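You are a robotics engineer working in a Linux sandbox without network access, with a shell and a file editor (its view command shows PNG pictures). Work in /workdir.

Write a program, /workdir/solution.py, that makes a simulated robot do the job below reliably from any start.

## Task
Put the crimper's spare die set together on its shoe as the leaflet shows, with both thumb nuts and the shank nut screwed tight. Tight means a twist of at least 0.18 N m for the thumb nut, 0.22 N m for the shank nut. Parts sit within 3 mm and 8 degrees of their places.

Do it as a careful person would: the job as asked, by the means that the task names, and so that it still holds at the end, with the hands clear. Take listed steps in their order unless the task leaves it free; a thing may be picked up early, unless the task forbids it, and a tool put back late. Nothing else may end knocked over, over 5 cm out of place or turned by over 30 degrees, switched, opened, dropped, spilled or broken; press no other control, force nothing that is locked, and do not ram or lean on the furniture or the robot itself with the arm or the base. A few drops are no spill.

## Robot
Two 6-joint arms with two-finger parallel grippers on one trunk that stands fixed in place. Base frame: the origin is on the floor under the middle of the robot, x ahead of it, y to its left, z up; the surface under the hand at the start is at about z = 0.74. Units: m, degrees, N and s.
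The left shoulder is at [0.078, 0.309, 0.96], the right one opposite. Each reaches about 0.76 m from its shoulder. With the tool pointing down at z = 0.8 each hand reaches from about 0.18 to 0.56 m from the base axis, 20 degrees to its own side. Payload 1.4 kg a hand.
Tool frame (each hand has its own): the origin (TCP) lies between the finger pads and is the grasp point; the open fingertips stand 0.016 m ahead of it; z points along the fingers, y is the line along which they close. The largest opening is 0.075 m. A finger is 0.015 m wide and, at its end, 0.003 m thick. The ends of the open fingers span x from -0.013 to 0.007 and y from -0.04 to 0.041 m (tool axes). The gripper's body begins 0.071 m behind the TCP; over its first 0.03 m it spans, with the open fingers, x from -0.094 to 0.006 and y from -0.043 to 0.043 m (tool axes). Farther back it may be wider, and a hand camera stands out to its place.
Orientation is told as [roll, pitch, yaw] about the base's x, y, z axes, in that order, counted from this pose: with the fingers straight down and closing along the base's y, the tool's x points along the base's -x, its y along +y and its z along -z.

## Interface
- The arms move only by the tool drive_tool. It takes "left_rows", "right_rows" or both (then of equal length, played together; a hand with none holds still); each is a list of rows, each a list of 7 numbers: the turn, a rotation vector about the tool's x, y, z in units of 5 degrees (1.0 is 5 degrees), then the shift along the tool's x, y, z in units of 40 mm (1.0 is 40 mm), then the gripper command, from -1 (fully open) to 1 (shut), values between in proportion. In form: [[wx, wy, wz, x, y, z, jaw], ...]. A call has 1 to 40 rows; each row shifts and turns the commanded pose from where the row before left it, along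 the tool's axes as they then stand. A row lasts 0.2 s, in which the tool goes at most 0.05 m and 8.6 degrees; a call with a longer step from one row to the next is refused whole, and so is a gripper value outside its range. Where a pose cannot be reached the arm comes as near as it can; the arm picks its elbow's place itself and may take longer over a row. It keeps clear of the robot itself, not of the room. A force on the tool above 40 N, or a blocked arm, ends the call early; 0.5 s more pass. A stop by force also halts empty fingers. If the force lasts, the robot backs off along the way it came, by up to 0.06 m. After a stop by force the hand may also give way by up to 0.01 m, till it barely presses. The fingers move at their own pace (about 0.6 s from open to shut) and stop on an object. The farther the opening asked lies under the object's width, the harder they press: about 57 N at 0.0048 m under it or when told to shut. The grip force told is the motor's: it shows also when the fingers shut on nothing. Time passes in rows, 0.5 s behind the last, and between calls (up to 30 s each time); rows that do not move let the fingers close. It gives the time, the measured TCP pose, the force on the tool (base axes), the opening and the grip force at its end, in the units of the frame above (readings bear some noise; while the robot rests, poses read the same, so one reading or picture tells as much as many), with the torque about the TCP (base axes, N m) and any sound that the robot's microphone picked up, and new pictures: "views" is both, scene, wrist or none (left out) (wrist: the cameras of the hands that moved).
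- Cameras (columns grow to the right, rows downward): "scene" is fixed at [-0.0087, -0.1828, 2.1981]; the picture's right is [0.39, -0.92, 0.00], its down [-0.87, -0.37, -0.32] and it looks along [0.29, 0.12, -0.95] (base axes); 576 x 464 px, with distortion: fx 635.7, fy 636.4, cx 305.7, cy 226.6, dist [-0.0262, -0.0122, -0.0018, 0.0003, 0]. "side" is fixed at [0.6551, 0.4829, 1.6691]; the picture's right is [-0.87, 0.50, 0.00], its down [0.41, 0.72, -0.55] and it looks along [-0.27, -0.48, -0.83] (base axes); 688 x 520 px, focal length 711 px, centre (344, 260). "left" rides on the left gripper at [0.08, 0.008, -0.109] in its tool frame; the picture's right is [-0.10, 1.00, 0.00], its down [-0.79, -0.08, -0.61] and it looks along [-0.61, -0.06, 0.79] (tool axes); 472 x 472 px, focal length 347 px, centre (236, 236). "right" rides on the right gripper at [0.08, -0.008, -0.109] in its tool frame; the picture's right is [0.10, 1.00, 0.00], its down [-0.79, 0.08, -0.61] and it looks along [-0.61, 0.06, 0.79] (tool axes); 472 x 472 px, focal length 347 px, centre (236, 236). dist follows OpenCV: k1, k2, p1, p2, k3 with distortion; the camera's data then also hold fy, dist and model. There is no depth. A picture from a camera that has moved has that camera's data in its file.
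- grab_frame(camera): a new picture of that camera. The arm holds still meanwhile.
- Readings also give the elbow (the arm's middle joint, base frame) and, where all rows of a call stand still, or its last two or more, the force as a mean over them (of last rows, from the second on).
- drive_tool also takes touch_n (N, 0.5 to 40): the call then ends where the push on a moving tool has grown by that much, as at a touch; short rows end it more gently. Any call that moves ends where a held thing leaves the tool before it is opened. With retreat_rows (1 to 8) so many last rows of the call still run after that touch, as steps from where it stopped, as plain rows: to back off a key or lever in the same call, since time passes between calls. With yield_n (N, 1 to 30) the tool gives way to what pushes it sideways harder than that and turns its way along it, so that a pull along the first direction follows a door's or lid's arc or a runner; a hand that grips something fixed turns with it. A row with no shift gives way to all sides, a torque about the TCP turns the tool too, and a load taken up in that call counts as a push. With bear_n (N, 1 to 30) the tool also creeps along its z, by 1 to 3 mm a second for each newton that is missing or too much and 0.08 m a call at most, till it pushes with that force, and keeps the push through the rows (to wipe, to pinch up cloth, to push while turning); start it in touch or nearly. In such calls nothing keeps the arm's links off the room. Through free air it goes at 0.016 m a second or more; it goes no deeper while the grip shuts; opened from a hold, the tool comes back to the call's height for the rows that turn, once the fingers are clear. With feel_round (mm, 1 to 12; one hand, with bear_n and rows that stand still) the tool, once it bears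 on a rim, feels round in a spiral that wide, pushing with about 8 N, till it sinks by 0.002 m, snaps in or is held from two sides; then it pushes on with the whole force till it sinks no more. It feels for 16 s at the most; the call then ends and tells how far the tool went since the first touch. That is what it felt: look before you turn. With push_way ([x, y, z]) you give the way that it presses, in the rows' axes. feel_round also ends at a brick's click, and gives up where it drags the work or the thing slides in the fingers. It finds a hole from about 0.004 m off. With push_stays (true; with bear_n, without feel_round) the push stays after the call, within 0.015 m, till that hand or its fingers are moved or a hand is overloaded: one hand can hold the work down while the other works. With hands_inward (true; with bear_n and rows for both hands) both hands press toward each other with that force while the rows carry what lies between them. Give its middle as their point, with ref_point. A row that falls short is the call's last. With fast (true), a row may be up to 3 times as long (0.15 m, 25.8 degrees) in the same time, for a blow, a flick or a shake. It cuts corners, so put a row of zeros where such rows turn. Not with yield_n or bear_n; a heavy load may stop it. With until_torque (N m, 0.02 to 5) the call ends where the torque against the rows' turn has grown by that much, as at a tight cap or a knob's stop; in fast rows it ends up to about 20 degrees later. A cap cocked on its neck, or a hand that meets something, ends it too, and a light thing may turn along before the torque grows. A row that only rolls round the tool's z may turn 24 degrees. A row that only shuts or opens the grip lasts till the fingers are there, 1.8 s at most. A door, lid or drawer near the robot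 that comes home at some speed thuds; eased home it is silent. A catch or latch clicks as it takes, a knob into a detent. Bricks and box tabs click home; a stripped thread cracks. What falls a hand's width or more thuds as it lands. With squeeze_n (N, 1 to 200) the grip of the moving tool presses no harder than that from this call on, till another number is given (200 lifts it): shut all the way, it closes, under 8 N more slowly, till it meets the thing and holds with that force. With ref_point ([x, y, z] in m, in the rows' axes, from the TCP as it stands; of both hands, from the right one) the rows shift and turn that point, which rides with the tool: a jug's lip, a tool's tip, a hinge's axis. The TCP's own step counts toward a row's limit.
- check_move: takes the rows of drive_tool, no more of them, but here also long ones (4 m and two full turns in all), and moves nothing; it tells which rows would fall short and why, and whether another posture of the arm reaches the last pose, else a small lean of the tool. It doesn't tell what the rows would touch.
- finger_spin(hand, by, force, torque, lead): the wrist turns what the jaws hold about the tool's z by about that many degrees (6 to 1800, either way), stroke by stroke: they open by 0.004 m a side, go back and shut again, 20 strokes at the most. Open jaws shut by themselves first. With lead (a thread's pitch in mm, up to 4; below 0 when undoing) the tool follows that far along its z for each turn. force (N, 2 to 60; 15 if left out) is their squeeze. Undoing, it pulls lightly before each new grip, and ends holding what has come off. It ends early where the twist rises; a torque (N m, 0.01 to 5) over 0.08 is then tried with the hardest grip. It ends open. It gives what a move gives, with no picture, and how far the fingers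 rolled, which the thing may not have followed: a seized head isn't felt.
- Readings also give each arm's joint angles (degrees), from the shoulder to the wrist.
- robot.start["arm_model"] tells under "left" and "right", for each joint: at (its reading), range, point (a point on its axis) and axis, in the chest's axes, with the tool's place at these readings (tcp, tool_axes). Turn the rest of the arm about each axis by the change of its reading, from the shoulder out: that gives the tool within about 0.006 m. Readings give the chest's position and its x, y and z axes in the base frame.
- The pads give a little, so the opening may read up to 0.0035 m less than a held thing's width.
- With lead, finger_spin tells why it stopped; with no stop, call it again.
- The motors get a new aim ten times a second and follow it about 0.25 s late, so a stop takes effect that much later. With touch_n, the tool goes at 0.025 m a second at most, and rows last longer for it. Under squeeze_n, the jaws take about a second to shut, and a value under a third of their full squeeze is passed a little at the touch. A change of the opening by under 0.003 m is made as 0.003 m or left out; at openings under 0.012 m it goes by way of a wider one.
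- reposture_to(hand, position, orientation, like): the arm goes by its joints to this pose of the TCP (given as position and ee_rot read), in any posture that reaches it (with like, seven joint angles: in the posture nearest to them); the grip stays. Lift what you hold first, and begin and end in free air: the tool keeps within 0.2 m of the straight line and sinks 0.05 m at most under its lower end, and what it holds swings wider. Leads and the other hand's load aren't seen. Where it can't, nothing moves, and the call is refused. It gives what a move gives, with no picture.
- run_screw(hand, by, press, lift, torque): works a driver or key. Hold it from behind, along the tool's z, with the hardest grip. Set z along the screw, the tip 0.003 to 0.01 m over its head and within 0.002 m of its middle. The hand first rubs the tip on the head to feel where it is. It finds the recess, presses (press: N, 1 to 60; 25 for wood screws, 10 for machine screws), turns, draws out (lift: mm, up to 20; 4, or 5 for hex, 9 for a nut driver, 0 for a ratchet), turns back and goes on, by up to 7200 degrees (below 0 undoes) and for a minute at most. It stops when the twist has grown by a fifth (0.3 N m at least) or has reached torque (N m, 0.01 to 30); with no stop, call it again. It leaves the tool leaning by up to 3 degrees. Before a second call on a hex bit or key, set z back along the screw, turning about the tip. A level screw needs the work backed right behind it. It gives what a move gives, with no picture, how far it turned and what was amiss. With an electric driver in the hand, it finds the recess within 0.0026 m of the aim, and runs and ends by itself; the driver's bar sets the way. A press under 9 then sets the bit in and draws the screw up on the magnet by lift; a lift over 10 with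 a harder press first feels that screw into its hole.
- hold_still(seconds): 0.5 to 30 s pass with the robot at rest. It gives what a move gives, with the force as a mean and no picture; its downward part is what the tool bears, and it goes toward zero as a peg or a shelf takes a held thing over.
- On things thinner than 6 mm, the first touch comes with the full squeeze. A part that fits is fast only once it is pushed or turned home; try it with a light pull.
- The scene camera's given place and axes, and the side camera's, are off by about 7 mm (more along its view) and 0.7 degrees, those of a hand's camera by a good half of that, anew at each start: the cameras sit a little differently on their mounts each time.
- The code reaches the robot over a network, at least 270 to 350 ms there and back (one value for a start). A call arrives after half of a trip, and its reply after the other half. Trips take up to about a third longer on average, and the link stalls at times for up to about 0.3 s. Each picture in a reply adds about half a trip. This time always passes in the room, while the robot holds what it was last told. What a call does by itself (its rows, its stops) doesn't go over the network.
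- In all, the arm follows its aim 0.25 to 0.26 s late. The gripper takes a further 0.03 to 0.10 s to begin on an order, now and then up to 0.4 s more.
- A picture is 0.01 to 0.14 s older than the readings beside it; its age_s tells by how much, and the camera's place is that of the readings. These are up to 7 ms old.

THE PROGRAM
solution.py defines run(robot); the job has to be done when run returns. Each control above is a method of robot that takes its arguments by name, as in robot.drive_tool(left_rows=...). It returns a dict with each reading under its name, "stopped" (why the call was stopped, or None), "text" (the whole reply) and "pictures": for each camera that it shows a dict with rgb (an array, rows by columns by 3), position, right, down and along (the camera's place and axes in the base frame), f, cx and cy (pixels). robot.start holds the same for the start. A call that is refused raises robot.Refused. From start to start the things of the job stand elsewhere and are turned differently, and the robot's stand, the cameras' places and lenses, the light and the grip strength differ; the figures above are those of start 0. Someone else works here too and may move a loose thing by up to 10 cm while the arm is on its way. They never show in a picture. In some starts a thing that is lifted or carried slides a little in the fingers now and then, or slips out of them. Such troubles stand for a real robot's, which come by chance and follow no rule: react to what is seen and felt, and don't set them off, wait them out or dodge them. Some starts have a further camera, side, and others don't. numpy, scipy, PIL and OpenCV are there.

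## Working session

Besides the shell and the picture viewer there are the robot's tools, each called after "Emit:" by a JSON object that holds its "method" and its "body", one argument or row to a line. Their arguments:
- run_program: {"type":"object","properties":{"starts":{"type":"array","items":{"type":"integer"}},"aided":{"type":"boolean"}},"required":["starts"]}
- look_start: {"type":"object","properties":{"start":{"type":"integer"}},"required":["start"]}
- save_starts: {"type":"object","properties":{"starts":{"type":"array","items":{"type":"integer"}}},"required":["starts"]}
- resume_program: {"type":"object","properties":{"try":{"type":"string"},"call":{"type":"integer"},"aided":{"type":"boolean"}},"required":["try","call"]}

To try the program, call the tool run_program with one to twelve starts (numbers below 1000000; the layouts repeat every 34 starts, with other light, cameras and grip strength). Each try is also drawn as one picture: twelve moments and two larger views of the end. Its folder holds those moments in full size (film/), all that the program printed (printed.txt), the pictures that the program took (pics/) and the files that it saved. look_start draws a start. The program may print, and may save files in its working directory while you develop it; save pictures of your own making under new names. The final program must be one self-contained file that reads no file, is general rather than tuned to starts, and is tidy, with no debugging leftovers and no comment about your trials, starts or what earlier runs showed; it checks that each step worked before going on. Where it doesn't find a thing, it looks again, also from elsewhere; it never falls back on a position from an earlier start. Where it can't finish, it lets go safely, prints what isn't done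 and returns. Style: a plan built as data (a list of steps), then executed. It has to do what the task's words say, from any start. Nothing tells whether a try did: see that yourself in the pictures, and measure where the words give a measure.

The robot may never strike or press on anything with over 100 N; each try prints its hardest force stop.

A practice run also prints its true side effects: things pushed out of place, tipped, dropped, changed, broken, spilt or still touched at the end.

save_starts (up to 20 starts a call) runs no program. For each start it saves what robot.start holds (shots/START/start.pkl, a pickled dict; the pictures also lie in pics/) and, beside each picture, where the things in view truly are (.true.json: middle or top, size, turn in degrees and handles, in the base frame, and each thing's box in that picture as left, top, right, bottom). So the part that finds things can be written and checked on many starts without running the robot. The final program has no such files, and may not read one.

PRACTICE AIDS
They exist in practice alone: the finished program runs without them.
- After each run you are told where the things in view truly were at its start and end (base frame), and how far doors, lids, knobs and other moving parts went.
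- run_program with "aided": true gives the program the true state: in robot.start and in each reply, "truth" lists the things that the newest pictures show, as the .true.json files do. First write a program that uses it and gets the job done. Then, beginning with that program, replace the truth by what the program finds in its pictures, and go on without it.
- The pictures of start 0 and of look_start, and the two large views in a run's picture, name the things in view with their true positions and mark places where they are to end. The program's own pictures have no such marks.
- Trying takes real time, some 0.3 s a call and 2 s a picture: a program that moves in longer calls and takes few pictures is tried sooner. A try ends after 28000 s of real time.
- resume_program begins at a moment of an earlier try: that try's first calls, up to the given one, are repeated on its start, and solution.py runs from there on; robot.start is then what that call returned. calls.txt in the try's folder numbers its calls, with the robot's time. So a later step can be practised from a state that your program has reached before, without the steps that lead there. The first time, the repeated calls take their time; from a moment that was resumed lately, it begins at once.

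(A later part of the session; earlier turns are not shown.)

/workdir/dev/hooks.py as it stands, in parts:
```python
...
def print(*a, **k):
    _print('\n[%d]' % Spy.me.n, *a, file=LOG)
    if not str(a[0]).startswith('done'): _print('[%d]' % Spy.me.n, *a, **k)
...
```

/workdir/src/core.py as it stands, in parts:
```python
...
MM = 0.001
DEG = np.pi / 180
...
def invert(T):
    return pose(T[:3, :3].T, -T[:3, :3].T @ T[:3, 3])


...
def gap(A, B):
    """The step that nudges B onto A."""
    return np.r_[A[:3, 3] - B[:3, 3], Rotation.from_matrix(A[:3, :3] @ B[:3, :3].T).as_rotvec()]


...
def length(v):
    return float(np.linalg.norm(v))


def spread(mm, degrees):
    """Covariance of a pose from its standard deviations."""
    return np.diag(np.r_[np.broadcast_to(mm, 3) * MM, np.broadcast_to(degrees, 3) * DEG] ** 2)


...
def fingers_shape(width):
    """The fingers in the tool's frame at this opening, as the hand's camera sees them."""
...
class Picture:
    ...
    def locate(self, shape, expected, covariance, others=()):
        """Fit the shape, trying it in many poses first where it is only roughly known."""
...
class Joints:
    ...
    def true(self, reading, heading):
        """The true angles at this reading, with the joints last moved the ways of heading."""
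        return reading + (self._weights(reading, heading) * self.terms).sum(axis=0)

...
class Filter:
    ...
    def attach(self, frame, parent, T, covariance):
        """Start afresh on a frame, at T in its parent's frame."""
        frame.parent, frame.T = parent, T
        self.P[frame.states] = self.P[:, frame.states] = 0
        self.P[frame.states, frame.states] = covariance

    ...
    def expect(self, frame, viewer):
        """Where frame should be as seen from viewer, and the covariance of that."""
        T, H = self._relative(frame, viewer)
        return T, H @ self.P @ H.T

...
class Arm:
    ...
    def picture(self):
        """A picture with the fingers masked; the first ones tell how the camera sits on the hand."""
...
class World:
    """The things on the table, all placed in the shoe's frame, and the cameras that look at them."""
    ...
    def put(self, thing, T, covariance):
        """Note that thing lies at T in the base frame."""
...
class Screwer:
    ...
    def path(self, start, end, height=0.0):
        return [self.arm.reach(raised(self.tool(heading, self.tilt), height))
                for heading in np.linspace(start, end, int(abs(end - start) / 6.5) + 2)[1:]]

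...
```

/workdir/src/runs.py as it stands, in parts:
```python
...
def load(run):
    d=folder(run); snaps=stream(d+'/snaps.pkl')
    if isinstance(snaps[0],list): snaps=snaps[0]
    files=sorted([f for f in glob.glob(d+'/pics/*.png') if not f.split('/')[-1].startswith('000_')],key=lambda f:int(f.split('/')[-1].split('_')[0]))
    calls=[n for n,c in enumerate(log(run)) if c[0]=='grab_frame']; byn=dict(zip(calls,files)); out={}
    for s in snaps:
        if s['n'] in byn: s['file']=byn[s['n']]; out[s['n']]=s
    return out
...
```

View /workdir/start0/pics/000_scene.png

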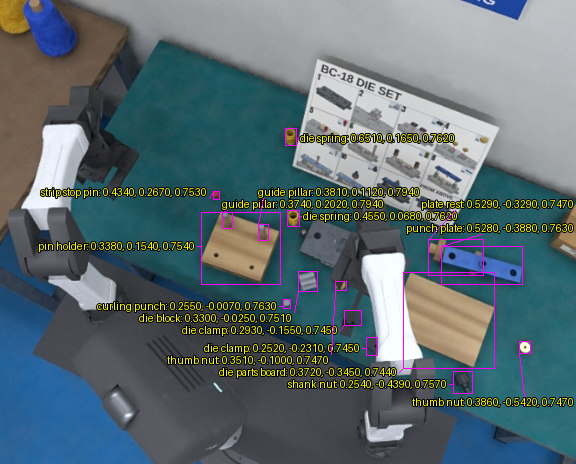

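Emit:
{"method": "run_program", "body": {
  "starts": [1,4,5,6,8,13,21,22,27,29,31,33]
}}

```text
start 1: the program ran to its end; ended at 120 s after 45 calls; force stops 0; side effects: none; picture: runs/019_start1/film.png
truly, at the start (base frame, m): die block middle [0.408, -0.36, 0.751], turned 138.0 degrees; die clamp middle [0.252, -0.157, 0.745], turned 3.0 degrees; guide pillar middle [0.49, 0.362, 0.794], turned -82.0 degrees; die spring middle [0.503, 0.094, 0.762], turned -118.0 degrees; die clamp middle [0.436, -0.186, 0.753], turned 109.0 degrees; guide pillar middle [0.503, 0.273, 0.794], turned -82.0 degrees; die spring middle [0.247, 0.114, 0.762], turned 81.0 degrees; strip stop pin middle [0.491, 0.006, 0.753], turned -15.0 degrees; punch plate middle [0.317, -0.01, 0.754], turned 140.0 degrees; curling punch middle [0.365, 0.441, 0.763], turned -167.0 degrees; thumb nut middle [0.318, 0.133, 0.747], turned -153.0 degrees; thumb nut middle [0.366, -0.201, 0.755], turned -43.0 degrees; shank nut middle [0.289, -0.16, 0.757], turned -178.0 degrees; pin holder middle [0.457, 0.312, 0.754], turned -82.0 degrees; die parts board middle [0.381, -0.178, 0.744], turned -89.0 degrees; leaflet middle [0.672, 0.098, 0.873], turned -88.0 degrees
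truly, at the end (base frame, m): die block middle [0.408, -0.36, 0.751], turned 138.0 degrees; die clamp middle [0.252, -0.157, 0.745], turned 3.0 degrees; guide pillar middle [0.49, 0.362, 0.794], turned -82.0 degrees; die spring middle [0.503, 0.094, 0.762], turned -118.0 degrees; die clamp middle [0.436, -0.186, 0.753], turned 109.0 degrees; guide pillar middle [0.503, 0.273, 0.794], turned -82.0 degrees; die spring middle [0.247, 0.114, 0.762], turned 81.0 degrees; strip stop pin middle [0.491, 0.006, 0.753], turned -15.0 degrees; punch plate middle [0.317, -0.01, 0.754], turned 140.0 degrees; curling punch middle [0.365, 0.441, 0.763], turned -167.0 degrees; thumb nut middle [0.318, 0.133, 0.747], turned -153.0 degrees; thumb nut middle [0.366, -0.201, 0.755], turned -43.0 degrees; shank nut middle [0.289, -0.16, 0.757], turned -178.0 degrees; die parts board middle [0.381, -0.178, 0.744], turned -89.0 degrees; pin holder middle [0.457, 0.312, 0.754], turned -82.0 degrees; plate rest middle [0.517, -0.195, 0.747], turned -90.0 degrees
13 views ['carton']

start 4: the program ran to its end; ended at 280 s after 114 calls; force stops 0; side effects: none; picture: runs/019_start4/film.png
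truly, at the start (base frame, m): die block middle [0.533, -0.476, 0.751], turned 67.0 degrees; die clamp middle [0.362, 0.004, 0.745], turned 143.0 degrees; guide pillar middle [0.589, 0.271, 0.794], turned -94.0 degrees; die spring middle [0.618, 0.107, 0.762], turned -113.0 degrees; die clamp middle [0.355, -0.383, 0.745], turned -17.0 degrees; guide pillar middle [0.583, 0.181, 0.794], turned -94.0 degrees; die spring middle [0.417, 0.018, 0.762], turned -116.0 degrees; strip stop pin middle [0.659, 0.298, 0.753], turned -19.0 degrees; punch plate middle [0.445, -0.152, 0.756], turned 0.0 degrees; curling punch middle [0.43, 0.174, 0.763], turned -154.0 degrees; thumb nut middle [0.48, -0.358, 0.755], turned -57.0 degrees; thumb nut middle [0.448, -0.437, 0.747], turned -69.0 degrees; shank nut middle [0.354, -0.283, 0.756], turned -152.0 degrees; die parts board middle [0.472, -0.295, 0.744], turned -90.0 degrees; plate rest middle [0.617, -0.295, 0.747], turned -90.0 degrees; pin holder middle [0.546, 0.228, 0.754], turned -94.0 degrees
truly, at the end (base frame, m): die block middle [0.533, -0.476, 0.751], turned 67.0 degrees; die clamp middle [0.362, 0.004, 0.745], turned 143.0 degrees; guide pillar middle [0.589, 0.271, 0.794], turned -94.0 degrees; die spring middle [0.618, 0.107, 0.762], turned -113.0 degrees; die clamp middle [0.355, -0.383, 0.745], turned -17.0 degrees; guide pillar middle [0.583, 0.181, 0.794], turned -94.0 degrees; die spring middle [0.417, 0.018, 0.762], turned -116.0 degrees; strip stop pin middle [0.659, 0.298, 0.753], turned -19.0 degrees; punch plate middle [0.445, -0.152, 0.756], turned 0.0 degrees; curling punch middle [0.43, 0.174, 0.763], turned -154.0 degrees; thumb nut middle [0.48, -0.358, 0.755], turned -57.0 degrees; thumb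 nut middle [0.448, -0.437, 0.747], turned -69.0 degrees; shank nut middle [0.354, -0.283, 0.756], turned -152.0 degrees; die parts board middle [0.472, -0.295, 0.744], turned -90.0 degrees; plate rest middle [0.617, -0.295, 0.747], turned -90.0 degrees; leaflet middle [0.765, -0.015, 0.873], turned -89.0 degrees
43 views ['rest']

start 5: the program ran to its end; ended at 161 s after 60 calls; force stops 0; side effects: none; picture: runs/019_start5/film.png
truly, at the start (base frame, m): die block middle [0.512, -0.22, 0.759], turned -19.0 degrees; die clamp middle [0.439, 0.044, 0.745], turned 96.0 degrees; guide pillar middle [0.589, 0.392, 0.794], turned -80.0 degrees; die spring middle [0.501, 0.138, 0.762], turned 82.0 degrees; die clamp middle [0.395, -0.138, 0.75], turned 95.0 degrees; guide pillar middle [0.605, 0.304, 0.794], turned -80.0 degrees; die spring middle [0.446, 0.416, 0.762], turned -10.0 degrees; strip stop pin middle [0.681, 0.42, 0.753], turned 146.0 degrees; punch plate middle [0.69, -0.332, 0.76], turned -62.0 degrees; curling punch middle [0.427, 0.177, 0.763], turned 99.0 degrees; thumb nut middle [0.414, -0.321, 0.747], turned 165.0 degrees; thumb nut middle [0.716, -0.087, 0.747], turned 178.0 degrees; shank nut middle [0.492, -0.342, 0.757], turned 135.0 degrees; die parts board middle [0.48, -0.175, 0.744], turned -86.0 degrees; pin holder middle [0.558, 0.341, 0.754], turned -80.0 degrees
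truly, at the end (base frame, m): die block middle [0.512, -0.22, 0.759], turned -19.0 degrees; die clamp middle [0.439, 0.044, 0.745], turned 96.0 degrees; guide pillar middle [0.589, 0.392, 0.794], turned -80.0 degrees; die spring middle [0.501, 0.138, 0.762], turned 82.0 degrees; die clamp middle [0.395, -0.138, 0.75], turned 95.0 degrees; guide pillar middle [0.605, 0.304, 0.794], turned -80.0 degrees; die spring middle [0.446, 0.416, 0.762], turned -10.0 degrees; strip stop pin middle [0.681, 0.42, 0.753], turned 146.0 degrees; punch plate middle [0.69, -0.332, 0.76], turned -62.0 degrees; curling punch middle [0.427, 0.177, 0.763], turned 99.0 degrees; thumb nut middle [0.414, -0.321, 0.747], turned 165.0 degrees; thumb nut middle [0.716, -0.087, 0.747], turned 178.0 degrees; shank nut middle [0.492, -0.342, 0.757], turned 135.0 degrees; die parts board middle [0.48, -0.175, 0.744], turned -86.0 degrees; plate rest middle [0.68, -0.233, 0.747], turned -68.0 degrees; leaflet middle [0.775, 0.167, 0.873], turned -83.0 degrees
19 views ['rest']

start 6: the program ran to its end; ended at 335 s after 129 calls; force stops 0; side effects: none; picture: runs/019_start6/film.png
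truly, at the start (base frame, m): die block middle [0.522, -0.073, 0.759], turned 115.0 degrees; die clamp middle [0.423, 0.103, 0.745], turned 47.0 degrees; guide pillar middle [0.577, 0.381, 0.794], turned -104.0 degrees; die spring middle [0.36, 0.346, 0.762], turned 3.0 degrees; die clamp middle [0.351, -0.257, 0.745], turned 177.0 degrees; guide pillar middle [0.556, 0.293, 0.794], turned -104.0 degrees; die spring middle [0.357, 0.219, 0.762], turned 40.0 degrees; strip stop pin middle [0.41, 0.293, 0.753], turned -172.0 degrees; punch plate middle [0.62, -0.325, 0.761], turned 103.0 degrees; curling punch middle [0.676, 0.366, 0.763], turned -139.0 degrees; thumb nut middle [0.446, 0.013, 0.747], turned 44.0 degrees; thumb nut middle [0.462, -0.381, 0.747], turned -42.0 degrees; shank nut middle [0.326, -0.181, 0.757], turned 24.0 degrees; die parts board middle [0.472, -0.195, 0.744], turned -90.0 degrees; pin holder middle [0.528, 0.346, 0.754], turned -104.0 degrees
truly, at the end (base frame, m): die block middle [0.522, -0.073, 0.759], turned 115.0 degrees; die clamp middle [0.423, 0.103, 0.745], turned 47.0 degrees; guide pillar middle [0.577, 0.381, 0.794], turned -104.0 degrees; die spring middle [0.36, 0.346, 0.762], turned 3.0 degrees; die clamp middle [0.351, -0.257, 0.745], turned 177.0 degrees; guide pillar middle [0.556, 0.293, 0.794], turned -104.0 degrees; die spring middle [0.357, 0.219, 0.762], turned 40.0 degrees; strip stop pin middle [0.41, 0.293, 0.753], turned -172.0 degrees; punch plate middle [0.62, -0.325, 0.761], turned 103.0 degrees; curling punch middle [0.676, 0.366, 0.763], turned -139.0 degrees; thumb nut middle [0.446, 0.013, 0.747], turned 44.0 degrees; thumb nut middle [0.462, -0.381, 0.747], turned -42.0 degrees; shank nut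 middle [0.326, -0.181, 0.757], turned 24.0 degrees; die parts board middle [0.472, -0.195, 0.744], turned -90.0 degrees; plate rest middle [0.636, -0.244, 0.747], turned -111.0 degrees; box of die springs middle [0.787, -0.45, 0.77], turned -98.0 degrees
47 views ['rest', 'punch plate']

start 8: the program ran to its end; ended at 145 s after 52 calls; force stops 0; side effects: none; picture: runs/019_start8/film.png
truly, at the start (base frame, m): die block middle [0.284, -0.272, 0.757], turned 111.0 degrees; die clamp middle [0.28, -0.152, 0.745], turned -160.0 degrees; guide pillar middle [0.536, 0.275, 0.794], turned -87.0 degrees; die spring middle [0.514, 0.04, 0.762], turned 20.0 degrees; die clamp middle [0.398, -0.497, 0.745], turned 40.0 degrees; guide pillar middle [0.541, 0.185, 0.794], turned -87.0 degrees; die spring middle [0.34, -0.004, 0.762], turned 127.0 degrees; strip stop pin middle [0.502, -0.005, 0.747], turned -76.0 degrees; punch plate middle [0.518, -0.185, 0.757], turned -102.0 degrees; curling punch middle [0.43, 0.175, 0.763], turned -173.0 degrees; thumb nut middle [0.567, -0.447, 0.747], turned 8.0 degrees; thumb nut middle [0.278, -0.425, 0.747], turned 117.0 degrees; shank nut middle [0.35, -0.113, 0.757], turned -100.0 degrees; die parts board middle [0.372, -0.345, 0.744], turned -90.0 degrees; pin holder middle [0.499, 0.227, 0.754], turned -87.0 degrees; plate rest middle [0.535, -0.322, 0.747], turned -89.0 degrees
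truly, at the end (base frame, m): die block middle [0.284, -0.272, 0.757], turned 111.0 degrees; die clamp middle [0.28, -0.152, 0.745], turned -160.0 degrees; guide pillar middle [0.536, 0.275, 0.794], turned -87.0 degrees; die spring middle [0.514, 0.04, 0.762], turned 20.0 degrees; die clamp middle [0.398, -0.497, 0.745], turned 40.0 degrees; guide pillar middle [0.541, 0.185, 0.794], turned -87.0 degrees; die spring middle [0.34, -0.004, 0.762], turned 127.0 degrees; strip stop pin middle [0.502, -0.005, 0.747], turned -76.0 degrees; punch plate middle [0.518, -0.185, 0.757], turned -102.0 degrees; curling punch middle [0.43, 0.175, 0.763], turned -173.0 degrees; thumb nut middle [0.567, -0.447, 0.747], turned 8.0 degrees; thumb nut middle [0.278, -0.425, 0.747], turned 117.0 degrees; shank nut middle [0.35, -0.113, 0.757], turned -100.0 degrees; leaflet middle [0.683, -0.08, 0.873], turned -90.0 degrees; plate rest middle [0.535, -0.322, 0.747], turned -89.0 degrees; die parts board middle [0.372, -0.345, 0.744], turned -90.0 degrees
16 views ['rest']

start 13: the program ran to its end; ended at 103 s after 44 calls; force stops 0; side effects: none; picture: runs/019_start13/film.png
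truly, at the start (base frame, m): die block middle [0.292, -0.31, 0.751], turned -156.0 degrees; die clamp middle [0.397, -0.151, 0.745], turned 171.0 degrees; guide pillar middle [0.444, 0.321, 0.794], turned -58.0 degrees; die spring middle [0.581, -0.115, 0.762], turned 155.0 degrees; die clamp middle [0.29, -0.162, 0.745], turned -1.0 degrees; guide pillar middle [0.492, 0.245, 0.794], turned -58.0 degrees; die spring middle [0.588, 0.019, 0.762], turned 113.0 degrees; strip stop pin middle [0.44, 0.125, 0.753], turned -87.0 degrees; punch plate middle [0.455, -0.459, 0.756], turned -129.0 degrees; curling punch middle [0.506, 0.279, 0.763], turned 110.0 degrees; thumb nut middle [0.349, 0.106, 0.747], turned 155.0 degrees; thumb nut middle [0.292, -0.366, 0.747], turned 12.0 degrees; shank nut middle [0.363, -0.277, 0.765], turned 157.0 degrees; die parts board middle [0.429, -0.307, 0.744], turned -99.0 degrees; pin holder middle [0.434, 0.262, 0.754], turned -58.0 degrees; plate rest middle [0.567, -0.295, 0.747], turned -90.0 degrees
truly, at the end (base frame, m): die block middle [0.292, -0.31, 0.751], turned -156.0 degrees; die clamp middle [0.397, -0.151, 0.745], turned 171.0 degrees; guide pillar middle [0.444, 0.321, 0.794], turned -58.0 degrees; die spring middle [0.581, -0.115, 0.762], turned 155.0 degrees; die clamp middle [0.29, -0.162, 0.745], turned -1.0 degrees; guide pillar middle [0.492, 0.245, 0.794], turned -58.0 degrees; die spring middle [0.588, 0.019, 0.762], turned 113.0 degrees; strip stop pin middle [0.44, 0.125, 0.753], turned -87.0 degrees; punch plate middle [0.455, -0.459, 0.756], turned -129.0 degrees; curling punch middle [0.506, 0.279, 0.763], turned 110.0 degrees; thumb nut middle [0.349, 0.106, 0.747], turned 155.0 degrees; thumb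 nut middle [0.292, -0.366, 0.747], turned 12.0 degrees; shank nut middle [0.363, -0.277, 0.765], turned 157.0 degrees; die parts board middle [0.429, -0.307, 0.744], turned -99.0 degrees; plate rest middle [0.567, -0.295, 0.747], turned -90.0 degrees; box of die springs middle [0.737, -0.55, 0.77], turned -98.0 degrees
13 views []

start 21: the program ran to its end; ended at 122 s after 45 calls; force stops 0; side effects: none; picture: runs/019_start21/film.png
truly, at the start (base frame, m): die block middle [0.335, 0.166, 0.751], turned 141.0 degrees; die clamp middle [0.466, -0.348, 0.745], turned 105.0 degrees; guide pillar middle [0.442, 0.38, 0.794], turned -94.0 degrees; die spring middle [0.517, 0.32, 0.762], turned -75.0 degrees; die clamp middle [0.454, -0.233, 0.751], turned -70.0 degrees; guide pillar middle [0.436, 0.291, 0.794], turned -94.0 degrees; die spring middle [0.511, 0.487, 0.762], turned -9.0 degrees; strip stop pin middle [0.484, 0.447, 0.753], turned 133.0 degrees; punch plate middle [0.585, -0.173, 0.757], turned -151.0 degrees; curling punch middle [0.273, 0.216, 0.763], turned 148.0 degrees; thumb nut middle [0.281, 0.004, 0.747], turned -106.0 degrees; thumb nut middle [0.439, -0.043, 0.755], turned 173.0 degrees; shank nut middle [0.361, -0.119, 0.765], turned 81.0 degrees; pin holder middle [0.399, 0.338, 0.754], turned -94.0 degrees; die parts board middle [0.372, -0.145, 0.744], turned -90.0 degrees; plate rest middle [0.521, -0.118, 0.747], turned -96.0 degrees
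truly, at the end (base frame, m): die block middle [0.335, 0.166, 0.751], turned 141.0 degrees; die clamp middle [0.466, -0.348, 0.745], turned 105.0 degrees; guide pillar middle [0.442, 0.38, 0.794], turned -94.0 degrees; die spring middle [0.517, 0.32, 0.762], turned -75.0 degrees; die clamp middle [0.454, -0.233, 0.751], turned -70.0 degrees; guide pillar middle [0.436, 0.291, 0.794], turned -94.0 degrees; die spring middle [0.511, 0.487, 0.762], turned -9.0 degrees; strip stop pin middle [0.484, 0.447, 0.753], turned 133.0 degrees; punch plate middle [0.585, -0.173, 0.757], turned -151.0 degrees; curling punch middle [0.273, 0.216, 0.763], turned 148.0 degrees; thumb nut middle [0.281, 0.004, 0.747], turned -106.0 degrees; thumb nut middle [0.439, -0.043, 0.755], turned 173.0 degrees; shank nut middle [0.361, -0.119, 0.765], turned 81.0 degrees; plate rest middle [0.521, -0.118, 0.747], turned -96.0 degrees; die parts board middle [0.372, -0.145, 0.744], turned -90.0 degrees; box of die springs middle [0.687, -0.4, 0.77], turned -98.0 degrees
13 views ['holder']

start 22: the program ran to its end; ended at 142 s after 56 calls; force stops 0; side effects: none; picture: runs/019_start22/film.png
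truly, at the start (base frame, m): die block middle [0.416, 0.094, 0.751], turned 3.0 degrees; die clamp middle [0.466, -0.365, 0.745], turned 42.0 degrees; guide pillar middle [0.541, 0.366, 0.794], turned -89.0 degrees; die spring middle [0.398, 0.23, 0.762], turned -70.0 degrees; die clamp middle [0.409, 0.033, 0.745], turned -48.0 degrees; guide pillar middle [0.543, 0.276, 0.794], turned -89.0 degrees; die spring middle [0.452, 0.181, 0.762], turned 137.0 degrees; strip stop pin middle [0.383, 0.372, 0.753], turned -8.0 degrees; punch plate middle [0.623, -0.111, 0.764], turned -84.0 degrees; curling punch middle [0.417, 0.507, 0.763], turned 95.0 degrees; thumb nut middle [0.611, 0.055, 0.747], turned -175.0 degrees; thumb nut middle [0.448, -0.037, 0.747], turned 40.0 degrees; shank nut middle [0.421, -0.251, 0.765], turned 105.0 degrees; pin holder middle [0.502, 0.32, 0.754], turned -89.0 degrees; die parts board middle [0.472, -0.195, 0.744], turned -90.0 degrees; plate rest middle [0.623, -0.111, 0.747], turned -84.0 degrees
truly, at the end (base frame, m): die block middle [0.416, 0.094, 0.751], turned 3.0 degrees; die clamp middle [0.466, -0.365, 0.745], turned 42.0 degrees; guide pillar middle [0.541, 0.366, 0.794], turned -89.0 degrees; die spring middle [0.398, 0.23, 0.762], turned -70.0 degrees; die clamp middle [0.409, 0.033, 0.745], turned -48.0 degrees; guide pillar middle [0.543, 0.276, 0.794], turned -89.0 degrees; die spring middle [0.452, 0.181, 0.762], turned 137.0 degrees; strip stop pin middle [0.383, 0.372, 0.753], turned -8.0 degrees; punch plate middle [0.623, -0.111, 0.764], turned -84.0 degrees; curling punch middle [0.417, 0.507, 0.763], turned 95.0 degrees; thumb nut middle [0.611, 0.055, 0.747], turned -175.0 degrees; thumb nut middle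 [0.448, -0.037, 0.747], turned 40.0 degrees; shank nut middle [0.421, -0.251, 0.765], turned 105.0 degrees; die parts board middle [0.472, -0.195, 0.744], turned -90.0 degrees; plate rest middle [0.623, -0.111, 0.747], turned -84.0 degrees; leaflet middle [0.782, 0.011, 0.873], turned -88.0 degrees
17 views ['rest', 'carton']

start 27: the program ran to its end; ended at 142 s after 54 calls; force stops 0; side effects: none; picture: runs/019_start27/film.png
truly, at the start (base frame, m): die block middle [0.324, -0.391, 0.757], turned -77.0 degrees; die clamp middle [0.562, -0.506, 0.745], turned 75.0 degrees; guide pillar middle [0.51, 0.272, 0.794], turned -111.0 degrees; die spring middle [0.587, 0.038, 0.762], turned 68.0 degrees; die clamp middle [0.383, -0.23, 0.753], turned 113.0 degrees; guide pillar middle [0.479, 0.187, 0.794], turned -111.0 degrees; die spring middle [0.329, -0.022, 0.762], turned -95.0 degrees; strip stop pin middle [0.416, 0.076, 0.753], turned 73.0 degrees; punch plate middle [0.632, -0.342, 0.761], turned -40.0 degrees; curling punch middle [0.684, 0.348, 0.763], turned -121.0 degrees; thumb nut middle [0.358, 0.043, 0.747], turned 15.0 degrees; thumb nut middle [0.333, -0.111, 0.747], turned -6.0 degrees; shank nut middle [0.529, -0.157, 0.757], turned -168.0 degrees; die parts board middle [0.39, -0.286, 0.744], turned -103.0 degrees; pin holder middle [0.457, 0.243, 0.754], turned -111.0 degrees; plate rest middle [0.574, -0.295, 0.747], turned -80.0 degrees
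truly, at the end (base frame, m): die block middle [0.324, -0.391, 0.757], turned -77.0 degrees; die clamp middle [0.562, -0.506, 0.745], turned 75.0 degrees; guide pillar middle [0.51, 0.272, 0.794], turned -111.0 degrees; die spring middle [0.587, 0.038, 0.762], turned 68.0 degrees; die clamp middle [0.383, -0.23, 0.753], turned 113.0 degrees; guide pillar middle [0.479, 0.187, 0.794], turned -111.0 degrees; die spring middle [0.329, -0.022, 0.762], turned -95.0 degrees; strip stop pin middle [0.416, 0.076, 0.753], turned 73.0 degrees; punch plate middle [0.632, -0.342, 0.761], turned -40.0 degrees; curling punch middle [0.684, 0.348, 0.763], turned -121.0 degrees; thumb nut middle [0.358, 0.043, 0.747], turned 15.0 degrees; thumb nut middle [0.333, -0.111, 0.747], turned -6.0 degrees; shank nut middle [0.529, -0.157, 0.757], turned -168.0 degrees; plate rest middle [0.574, -0.295, 0.747], turned -80.0 degrees; die parts board middle [0.39, -0.286, 0.744], turned -103.0 degrees; box of die springs middle [0.737, -0.55, 0.77], turned -98.0 degrees
17 views ['rest']

start 29: the program ran to its end; ended at 118 s after 45 calls; force stops 0; side effects: none; picture: runs/019_start29/film.png
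truly, at the start (base frame, m): die block middle [0.342, -0.045, 0.751], turned -156.0 degrees; die clamp middle [0.429, -0.217, 0.753], turned -79.0 degrees; guide pillar middle [0.395, 0.278, 0.794], turned -97.0 degrees; die spring middle [0.475, 0.401, 0.762], turned -138.0 degrees; die clamp middle [0.262, -0.365, 0.745], turned -132.0 degrees; guide pillar middle [0.384, 0.189, 0.794], turned -97.0 degrees; die spring middle [0.487, 0.229, 0.762], turned 52.0 degrees; strip stop pin middle [0.625, 0.287, 0.753], turned -139.0 degrees; punch plate middle [0.276, -0.028, 0.75], turned -92.0 degrees; curling punch middle [0.338, 0.103, 0.763], turned 145.0 degrees; thumb nut middle [0.351, 0.057, 0.747], turned -9.0 degrees; thumb nut middle [0.535, 0.017, 0.747], turned -5.0 degrees; shank nut middle [0.272, -0.158, 0.757], turned 87.0 degrees; pin holder middle [0.35, 0.238, 0.754], turned -97.0 degrees; die parts board middle [0.372, -0.245, 0.744], turned -90.0 degrees; plate rest middle [0.517, -0.245, 0.747], turned -90.0 degrees
truly, at the end (base frame, m): die block middle [0.342, -0.045, 0.751], turned -156.0 degrees; die clamp middle [0.429, -0.217, 0.753], turned -79.0 degrees; guide pillar middle [0.395, 0.278, 0.794], turned -97.0 degrees; die spring middle [0.475, 0.401, 0.762], turned -138.0 degrees; die clamp middle [0.262, -0.365, 0.745], turned -132.0 degrees; guide pillar middle [0.384, 0.189, 0.794], turned -97.0 degrees; die spring middle [0.487, 0.229, 0.762], turned 52.0 degrees; strip stop pin middle [0.625, 0.287, 0.753], turned -139.0 degrees; punch plate middle [0.276, -0.028, 0.75], turned -92.0 degrees; curling punch middle [0.338, 0.103, 0.763], turned 145.0 degrees; thumb nut middle [0.351, 0.057, 0.747], turned -9.0 degrees;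 thumb nut middle [0.535, 0.017, 0.747], turned -5.0 degrees; shank nut middle [0.272, -0.158, 0.757], turned 87.0 degrees; die parts board middle [0.372, -0.245, 0.744], turned -90.0 degrees; pin holder middle [0.35, 0.238, 0.754], turned -97.0 degrees; plate rest middle [0.517, -0.245, 0.747], turned -90.0 degrees
13 views ['carton']

start 31: the program crashed; ended at 30 s after 9 calls; force stops 0; side effects: none; picture: runs/019_start31/film.png
truly, at the start (base frame, m): die block middle [0.355, -0.352, 0.751], turned -75.0 degrees; die clamp middle [0.292, -0.153, 0.745], turned -7.0 degrees; guide pillar middle [0.54, 0.378, 0.794], turned -88.0 degrees; die spring middle [0.34, 0.103, 0.762], turned -175.0 degrees; die clamp middle [0.576, 0.022, 0.745], turned -31.0 degrees; guide pillar middle [0.542, 0.288, 0.794], turned -88.0 degrees; die spring middle [0.295, 0.323, 0.762], turned -16.0 degrees; strip stop pin middle [0.355, 0.038, 0.753], turned 134.0 degrees; punch plate middle [0.512, -0.371, 0.758], turned -121.0 degrees; curling punch middle [0.709, 0.348, 0.763], turned 178.0 degrees; thumb nut middle [0.667, -0.214, 0.747], turned -133.0 degrees; thumb nut middle [0.372, -0.195, 0.755], turned 101.0 degrees; shank nut middle [0.324, -0.083, 0.757], turned -180.0 degrees; pin holder middle [0.501, 0.332, 0.754], turned -88.0 degrees; die parts board middle [0.422, -0.195, 0.744], turned -90.0 degrees; plate rest middle [0.551, -0.247, 0.747], turned -98.0 degrees
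truly, at the end (base frame, m): die block middle [0.355, -0.352, 0.751], turned -75.0 degrees; die clamp middle [0.292, -0.153, 0.745], turned -7.0 degrees; guide pillar middle [0.54, 0.378, 0.794], turned -88.0 degrees; die spring middle [0.34, 0.103, 0.762], turned -175.0 degrees; die clamp middle [0.576, 0.022, 0.745], turned -31.0 degrees; guide pillar middle [0.542, 0.288, 0.794], turned -88.0 degrees; die spring middle [0.295, 0.323, 0.762], turned -16.0 degrees; strip stop pin middle [0.355, 0.038, 0.753], turned 134.0 degrees; punch plate middle [0.512, -0.371, 0.758], turned -121.0 degrees; curling punch middle [0.709, 0.348, 0.763], turned 178.0 degrees; thumb nut middle [0.667, -0.214, 0.747], turned -133.0 degrees; thumb nut middle [0.372, -0.195, 0.755], turned 101.0 degrees; shank nut middle [0.324, -0.083, 0.757], turned -180.0 degrees; leaflet middle [0.723, 0.044, 0.873], turned -88.0 degrees; die parts board middle [0.422, -0.195, 0.744], turned -90.0 degrees; pin holder middle [0.501, 0.332, 0.754], turned -88.0 degrees
Traceback (most recent call last):
  File "solution.py", line 2095, in run
    f.survey()
    ~~~~~~~~^^
  File "solution.py", line 1589, in survey
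    raise Trouble(f"the {arm.side} hand's camera does not make out the shoe")
<run_path>.Trouble: the left hand's camera does not make out the shoe

start 33: the program ran to its end; ended at 139 s after 51 calls; force stops 0; side effects: none; picture: runs/019_start33/film.png
truly, at the start (base frame, m): die block middle [0.346, -0.327, 0.751], turned -132.0 degrees; die clamp middle [0.478, -0.405, 0.751], turned 179.0 degrees; guide pillar middle [0.517, 0.316, 0.794], turned -76.0 degrees; die spring middle [0.449, 0.08, 0.762], turned -72.0 degrees; die clamp middle [0.59, -0.468, 0.745], turned -41.0 degrees; guide pillar middle [0.538, 0.229, 0.794], turned -76.0 degrees; die spring middle [0.757, 0.319, 0.762], turned 66.0 degrees; strip stop pin middle [0.403, -0.156, 0.753], turned -78.0 degrees; punch plate middle [0.591, -0.272, 0.764], turned 94.0 degrees; curling punch middle [0.613, 0.213, 0.763], turned 5.0 degrees; thumb nut middle [0.471, -0.145, 0.747], turned 160.0 degrees; thumb nut middle [0.44, 0.018, 0.747], turned -159.0 degrees; shank nut middle [0.358, -0.163, 0.757], turned 35.0 degrees; pin holder middle [0.489, 0.263, 0.754], turned -76.0 degrees; die parts board middle [0.472, -0.295, 0.744], turned -90.0 degrees; plate rest middle [0.616, -0.283, 0.747], turned -78.0 degrees
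truly, at the end (base frame, m): die block middle [0.346, -0.327, 0.751], turned -132.0 degrees; die clamp middle [0.478, -0.405, 0.751], turned 179.0 degrees; guide pillar middle [0.517, 0.316, 0.794], turned -76.0 degrees; die spring middle [0.449, 0.08, 0.762], turned -72.0 degrees; die clamp middle [0.59, -0.468, 0.745], turned -41.0 degrees; guide pillar middle [0.538, 0.229, 0.794], turned -76.0 degrees; die spring middle [0.757, 0.319, 0.762], turned 66.0 degrees; strip stop pin middle [0.403, -0.156, 0.753], turned -78.0 degrees; punch plate middle [0.591, -0.272, 0.764], turned 94.0 degrees; curling punch middle [0.613, 0.213, 0.763], turned 5.0 degrees; thumb nut middle [0.471, -0.145, 0.747], turned 160.0 degrees; thumb nut middle [0.44, 0.018, 0.747], turned -159.0 degrees; shank nut middle [0.358, -0.163, 0.757], turned 35.0 degrees; pin holder middle [0.489, 0.263, 0.754], turned -76.0 degrees; leaflet middle [0.776, -0.04, 0.873], turned -88.0 degrees
15 views ['rest', 'punch plate']
```

```bash
cd /workdir && cat tmp/mont.py src/show.py; ls runs/019_start31 runs/019_start31/pics; cat runs/019_start31/dev.txt; cat shots/31/pics/000_scene.true.json | head -c 1500; cat tmp/f1.py
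```

```text
import sys
from PIL import Image, ImageDraw
def mont(files,out,cols=4,scale=1.0,rot=0,crop=None):
    ims=[Image.open(f).convert('RGB') for f in files]
    if crop: ims=[i.crop(crop) for i in ims]
    ims=[i.rotate(rot,expand=True).resize((int(i.width*scale),int(i.height*scale)),Image.LANCZOS) for i in ims]
    w=max(i.width for i in ims);h=max(i.height for i in ims)
    W=Image.new('RGB',(w*min(cols,len(ims)),h*((len(ims)+cols-1)//cols)))
    for k,i in enumerate(ims):
        ImageDraw.Draw(i).text((3,3),files[k].split('/')[-1],fill=(255,255,0))
        W.paste(i,((k%cols)*w,(k//cols)*h))
    W.save(out)
if __name__=='__main__':
    import argparse
    a=argparse.ArgumentParser(); a.add_argument('files',nargs='+'); a.add_argument('-o',default='/workdir/tmp/m.png'); a.add_argument('-c',type=int,default=4); a.add_argument('-s',type=float,default=1); a.add_argument('-r',type=int,default=0); a.add_argument('--crop',type=int,nargs=4)
    a=a.parse_args(); mont(a.files,a.o,a.c,a.s,a.r,a.crop)
import cv2, numpy as np
def draw(pic,items,zoom=2,box=None,flip=True,text=None,gamma=0.7):
    im=cv2.resize(pic.rgb,None,fx=zoom,fy=zoom,interpolation=cv2.INTER_CUBIC); im=(255*(im/255.)**gamma).astype('u1'); U=[]
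    for it in items:
        sh,T=it[:2]; col=it[2] if len(it)>2 else (255,0,255)
        o=pic.visible(sh,T,it[3] if len(it)>3 else ())
        if not len(o): continue
        uv=pic._traced(o,T)[1]; U.append(uv)
        for p in uv: cv2.circle(im,tuple(np.round(((p+.5)*zoom-.5)*8).astype(int).tolist()),6,col,-1,cv2.LINE_AA,3)
    if box:
        c=((U[0].min(0)+U[0].max(0))/2*zoom) if len(U) else np.array([236,236])*zoom
        im=cv2.getRectSubPix(im,(box,box),tuple((np.round(c)+.5).tolist()))
    im=np.ascontiguousarray(im[::-1,::-1] if flip else im)
    if text: cv2.putText(im,text,(3,14),0,0.5,(0,0,0),3); cv2.putText(im,text,(3,14),0,0.5,(255,255,0),1)
    return im
def sheet(tiles,path,cols):
    h=max(t.shape[0] for t in tiles); w=max(t.shape[1] for t in tiles); W=np.zeros((h*((len(tiles)+cols-1)//cols),w*min(cols,len(tiles)),3),'u1')
    for i,t in enumerate(tiles): W[i//cols*h:i//cols*h+t.shape[0],i%cols*w:i%cols*w+t.shape[1]]=t
    cv2.imwrite(path,W[...,::-1])
runs/019_start31:
calls.txt
dev.txt
film
film.png
log.pkl
ov_0005.jpg
ov_0007.jpg
ov_0009.jpg
pics
printed.txt
snaps.pkl
solution.py

runs/019_start31/pics:
000_left.json
000_left.png
000_right.json
000_right.png
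000_scene.json
000_scene.png
000_side.json
000_side.png
006_scene.json
006_scene.png
009_left.json
009_left.png
011_left.json
011_left.png

[5] FOUND shoe 0.76 n627 at [0.484, 0.074, 0.762] tilt 0 
[5] FOUND leaflet 0.69 n240 at [0.73, 0.046, 0.873] tilt 0 
[5] FOUND board 0.97 n232 at [0.422, -0.192, 0.744] tilt 0 
[5] FOUND carton 0.71 n180 at [0.735, -0.448, 0.77] tilt 0 
[5] FOUND holder 0.86 n231 at [0.505, 0.334, 0.754] tilt 0 
[5] weak  rest 0.64 n253 at [0.551, -0.246, 0.747] tilt 0 
[5] weak  rest 0.64 n253 at [0.551, -0.246, 0.747] tilt 0 
[5] FOUND punch plate 0.78 n409 at [0.513, -0.371, 0.75] tilt 0 {"time_s": 0.0, "things": [{"name": "die block", "centre": [0.355, -0.352, 0.751], "size": [0.04, 0.036, 0.023], "yaw": -75.0, "tilt": 0, "foot_top_z": [0.74, 0.763], "box": [301, 363, 318, 382]}, {"name": "die clamp", "centre": [0.292, -0.153, 0.745], "size": [0.036, 0.028, 0.01], "yaw": -7.0, "tilt": 0, "foot_top_z": [0.74, 0.75], "box": [275, 293, 289, 304]}, {"name": "guide pillar", "centre": [0.54, 0.378, 0.794], "size": [0.016, 0.016, 0.093], "yaw": -88.0, "tilt": 0, "foot_top_z": [0.748, 0.841], "box": [354, 98, 361, 112]}, {"name": "die spring", "centre": [0.34, 0.103, 0.762], "size": [0.027, 0.025, 0.045], "yaw": -175.0, "tilt": 0, "foot_top_z": [0.74, 0.785], "box": [290, 200, 299, 212]}, {"name": "die clamp", "centre": [0.576, 0.022, 0.745], "size": [0.036, 0.028, 0.01], "yaw": -31.0, "tilt": 0, "foot_top_z": [0.74, 0.75], "box": [370, 223, 386, 238]}, {"name": "guide pillar", "centre": [0.542, 0.288, 0.794], "size": [0.016, 0.016, 0.093], "yaw": -88.0, "tilt": 0, "foot_top_z": [0.748, 0.841], "box": [356, 127, 365, 144]}, {"name": "die spring", "centre": [0.295, 0.323, 0.762], "size": [0.027, 0.025, 0.045], "yaw": -16.0, "tilt": 0, "foot_top_z": [0.74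, 0.785], "box": [269, 128, 279, 142]}, {"name": "strip stop pin", "centre": [0.355, 0.038, 0.753], "size": [0.014, 0.014, 0.027], "yaw": 134.0, "tilt": 0, "foot_top_z": [0.74, 0.767], "box": [298, 226, 303, 232]}, {"name": "punch plate", "centre": [0.512, -0.371, 0.758], "size": [0.192, 0.04, 0.02], "yaw": -121.0, "timport sys,pickle,json,glob,time; sys.path.insert(0,'/workdir/src')
import core; from core import *; import show
core.dev=core.dev_find=lambda *a:None
class R: pass
def scene(i,cam='scene'):
    r=R(); r.start=pickle.load(open(f'/workdir/shots/{i}/start.pkl','rb')); w=World(r); pic=Picture(r.start['pictures'][cam])
    f=Finder(w,pic,w.scene)
    f.discover([SHOE],0.55)
    if w.shoe.known: f.discover([LEAFLET],0.4); f.discover([HOLDER,BOARD,REST,CARTON],0.5); f.discover([PLATE],0.5)
    return w,pic,f
if __name__=='__main__':
    tiles=[]
    for i in map(int,sys.argv[1:]):
        t=time.time(); w,pic,f=scene(i); back=invert(w.scene.pose)
        print(i,'%.1fs'%(time.time()-t),[(t.kind.name,round(float(t.match.support),2)) for t in w.things if t.known])
        im=show.draw(pic,[(t.shape,back@t.pose) for t in w.things if t.known],1,flip=False,text=str(i))
        for p,r in f.patches(f.unexplained()): cv2.circle(im,tuple(p.tolist()),2,(255,0,0),-1)
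        tiles.append(im)
    show.sheet(tiles,'/workdir/tmp/m.png',3)
```

```bash
cd /workdir && python tmp/mont.py runs/019_start31/ov_*.jpg -c 3 -s 0.6 -o tmp/m.png
```

```text
(no output)
```

View /workdir/tmp/m.png

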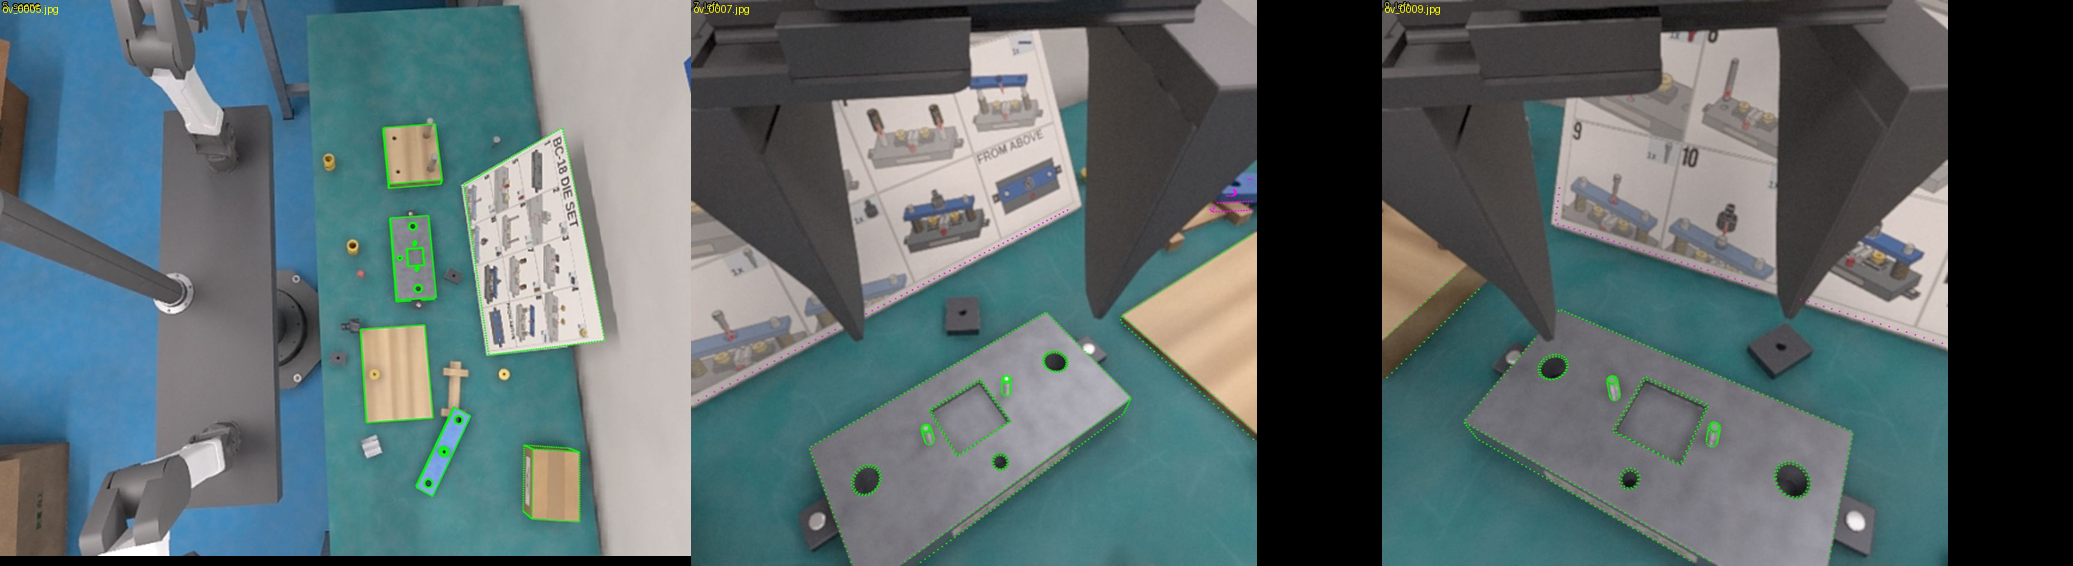

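```bash
cd /workdir && cat > src/harness.py <<'EOF'
import sys, pickle, json, glob, time
sys.path.insert(0,'/workdir/src')
import core, runs, show
from core import *
core.dev=core.dev_find=lambda *a,**k:None
NAMES={'die block':'die block','die clamp':'clamp','guide pillar':'pillar','die spring':'spring','strip stop pin':'stop pin','punch plate':'punch plate','curling punch':'punch','thumb nut':'thumb nut','shank nut':'shank nut','pin holder':'holder','die parts board':'board','plate rest':'rest','box of die springs':'carton','leaflet':'leaflet'}
class R: pass
_starts={}
def start(i):
    i%=34
    if i not in _starts: _starts[i]=pickle.load(open(f'/workdir/shots/{i}/start.pkl','rb'))
    return _starts[i]
def truth(i):
    out=[]
    for f in sorted(glob.glob(f'/workdir/shots/{i%34}/pics/*.true.json')):
        for t in json.load(open(f))['things']:
            if t['name'] in NAMES and not any(o['name']==NAMES[t['name']] and length(np.subtract(o['centre'],t['centre']))<0.003 for o in out):
                out.append(dict(t,name=NAMES[t['name']]))
    return out
def world(i,s=None,keep=lambda name:True):
    r=R(); r.start=start(i); w=World(r)
    if s is None: return w
    for t,(name,known,T,sup) in zip(w.things,s['things']):
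        if known and keep(name): w.put(t,T,spread(.3,.1))
    w.filter.attach(w.scene,None,s['camera'],spread(.3,.05))
    return w
RUNS19=[1,4,5,6,8,13,21,22,27,29,31,33]
EOF
cat > tmp/c1.py <<'EOF'
import sys; sys.path.insert(0,'/workdir/src')
from harness import *
tiles=[]
for i in RUNS19:
    S=runs.load('019_%d'%i); w=world(i)
    for arm in w.arms:
        out=[]
        for n,s in [(n,s) for n,s in S.items() if s['side']==arm.side][:4]:
            p=runs.picture(s); p.free[:]=True
            m=p.locate(fingers_shape(s['width']),*w.filter.expect(arm.joints,arm.camera))
            out.append('%.2f %s'%(m.support,np.round(gap(invert(m.T),arm.camera.T)/np.repeat([MM,DEG],3),1)))
        print(i,arm.side,*out)
EOF
python tmp/c1.py
```

```text
1 left 0.79 [ 0.1  0.2  2.2 -0.2 -0.1  0.1] 0.76 [ 0.1  0.3  2.2 -0.2 -0.   0.1] 0.77 [ 0.1  0.3  2.2 -0.2 -0.1  0.1] 0.83 [ 0.1  0.3  2.2 -0.3 -0.1  0.1]
1 right 0.83 [ 0.7 -0.3  5.2  0.1 -0.  -0.1] 0.85 [ 0.7 -0.2  5.1  0.1 -0.  -0.1] 0.84 [ 0.8 -0.1  5.   0.2 -0.1 -0.1] 0.84 [ 0.7 -0.2  5.   0.1 -0.  -0.1]
4 left 0.83 [-1.   2.1  1.2 -0.1  0.   0. ] 0.83 [-1.1  2.   1.3 -0.1  0.1  0. ] 0.79 [-1.   2.1  1.3 -0.1 -0.  -0. ] 0.87 [-1.1  2.   1.  -0.1  0.1  0. ]
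4 right 0.78 [ 0.5 -1.7  1.2  0.4 -0.  -0.1] 0.81 [ 0.5 -1.7  1.3  0.4 -0.  -0.1] 0.72 [ 0.5 -1.7  1.1  0.5 -0.1 -0.2] 0.80 [ 0.5 -1.7  1.1  0.4 -0.1 -0.2]
5 left 0.79 [ 0.3  2.7 -1.8  0.   0.  -0.1] 0.79 [ 0.6  2.8 -1.5  0.1 -0.1 -0.1] 0.83 [ 0.6  3.  -1.3  0.2 -0.1 -0.1] 0.74 [ 0.5  2.9 -1.5  0.2 -0.  -0.2]
5 right 0.85 [ 0.   2.4 -2.8  0.1 -0.  -0.1] 0.84 [ 0.   2.4 -2.8  0.1 -0.  -0.1] 0.87 [ 0.1  2.4 -2.9  0.2 -0.  -0.1] 0.88 [-0.   2.4 -2.8  0.2  0.  -0.1]
6 left 0.87 [ 3.1 -0.4 -1.1  0.   0.1 -0. ] 0.86 [ 3.1 -0.4 -1.1  0.   0.1 -0. ] 0.85 [ 3.1 -0.4 -1.2  0.   0.1 -0.1] 0.87 [ 3.  -0.4 -1.3  0.   0.1 -0.1]
6 right 0.87 [-2.2  1.  -0.6  0.2 -0.1 -0.2] 0.84 [-2.2  1.  -0.6  0.2 -0.1 -0.2] 0.83 [-2.2  1.1 -0.6  0.3 -0.1 -0.2] 0.87 [-2.2  1.1 -0.7  0.2 -0.1 -0.2]
8 left 0.77 [-1.1  1.9  3.2 -0.2 -0.   0.1] 0.77 [-1.   2.   3.  -0.2 -0.1  0.1] 0.83 [-1.   1.9  3.1 -0.2 -0.   0.1] 0.75 [-1.2  1.9  3.4 -0.2 -0.   0.1]
8 right 0.84 [ 4.9  0.3  0.1 -0.1  0.  -0. ] 0.87 [ 4.9  0.2  0.1 -0.1  0.  -0.1] 0.83 [ 4.7  0.6 -0.1  0.   0.1  0. ] 0.81 [ 4.8  0.4 -0.1 -0.1  0.   0. ]
13 left 0.82 [-8.1  2.3  2.  -0.1 -0.1 -0.1] 0.88 [-8.2  2.3  1.9 -0.1 -0.  -0.1] 0.87 [-8.2  2.2  1.8 -0.1 -0.  -0.1] 0.87 [-8.3  2.2  1.9 -0.1 -0.  -0.1]
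13 right 0.86 [-2.1 -0.7  1.5  0.3  0.  -0.1] 0.87 [-2.1 -0.7  1.4  0.3  0.  -0.1] 0.84 [-2.1 -0.7  1.5  0.3 -0.  -0.1] 0.87 [-2.2 -0.7  1.5  0.3  0.  -0.1]
21 left 0.80 [ 2.1 -2.3 -2.9  0.1 -0.   0.1] 0.87 [ 2.1 -2.4 -3.   0.  -0.   0.1] 0.87 [ 2.1 -2.4 -3.   0.  -0.   0. ] 0.85 [ 2.1 -2.4 -3.1  0.  -0.   0.1]
21 right 0.81 [-1.3 -3.2 -0.1  0.4 -0.  -0.2] 0.80 [-1.3 -3.2  0.   0.4 -0.  -0.1] 0.82 [-1.3 -3.2 -0.1  0.5 -0.  -0.2] 0.80 [-1.4 -3.2 -0.1  0.4  0.  -0.1]
22 left 0.83 [-5.  -1.6  2.4 -0.1 -0.2  0.1] 0.82 [-5.  -1.5  2.4 -0.1 -0.1  0.1] 0.84 [-5.  -1.6  2.3 -0.1 -0.2  0.1] 0.80 [-5.  -1.6  2.2 -0.1 -0.2  0.1]
22 right 0.85 [-2.4 -0.3  3.2 -0.1 -0.1  0. ] 0.83 [-2.5 -0.3  3.1 -0.  -0.  -0. ] 0.84 [-2.4 -0.3  3.1 -0.1 -0.1  0. ] 0.84 [-2.4 -0.3  3.2 -0.1 -0.1  0. ]
27 left 0.80 [ 0.2  4.  -4.3 -0.1 -0.1 -0. ] 0.80 [ 0.2  3.9 -4.5 -0.1 -0.1 -0. ] 0.79 [ 0.1  3.8 -4.3 -0.1 -0.1 -0. ] 0.83 [ 0.2  3.9 -4.5 -0.1 -0.1 -0. ]
27 right 0.83 [-2.9  0.7  1.2  0.2 -0.1 -0.1] 0.84 [-3.   0.7  1.1  0.2 -0.1 -0.1] 0.84 [-3.   0.8  1.1  0.2 -0.  -0.1] 0.87 [-3.   0.7  1.1  0.2 -0.1 -0.1]
29 left 0.83 [ 0.4  2.2 -1.1  0.   0.  -0.1] 0.84 [ 0.4  2.2 -1.1  0.   0.  -0.1] 0.86 [ 0.4  2.2 -1.1  0.   0.  -0.1] 0.84 [ 0.4  2.2 -1.1  0.   0.  -0.1]
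29 right 0.86 [-2.2 -2.9  1.1  0.1 -0.1 -0. ] 0.86 [-2.1 -2.9  1.   0.1 -0.1 -0. ] 0.83 [-2.1 -2.9  1.   0.1 -0.1  0. ] 0.85 [-2.1 -2.9  1.1  0.2 -0.1 -0. ]
31 left 0.47 [-0.7 -0.1  2.5 -0.1 -0.   0.1] 0.45 [-0.1 -0.3  1.2 -0.  -0.   0. ]
31 right
33 left 0.84 [ 0.7 -0.6  3.4 -0.1  0.   0.1] 0.86 [ 0.7 -0.5  3.4 -0.1  0.   0.1] 0.83 [ 0.7 -0.6  3.3 -0.1  0.   0.1] 0.84 [ 0.7 -0.7  3.3 -0.1  0.   0. ]
33 right 0.85 [ 0.3  0.6 -4.1  0.1 -0.2 -0.1] 0.83 [ 0.2  0.5 -4.   0.1 -0.2 -0.1] 0.84 [ 0.2  0.6 -4.   0.1 -0.2 -0.1] 0.84 [ 0.3  0.6 -4.1  0.1 -0.2 -0.1]
```

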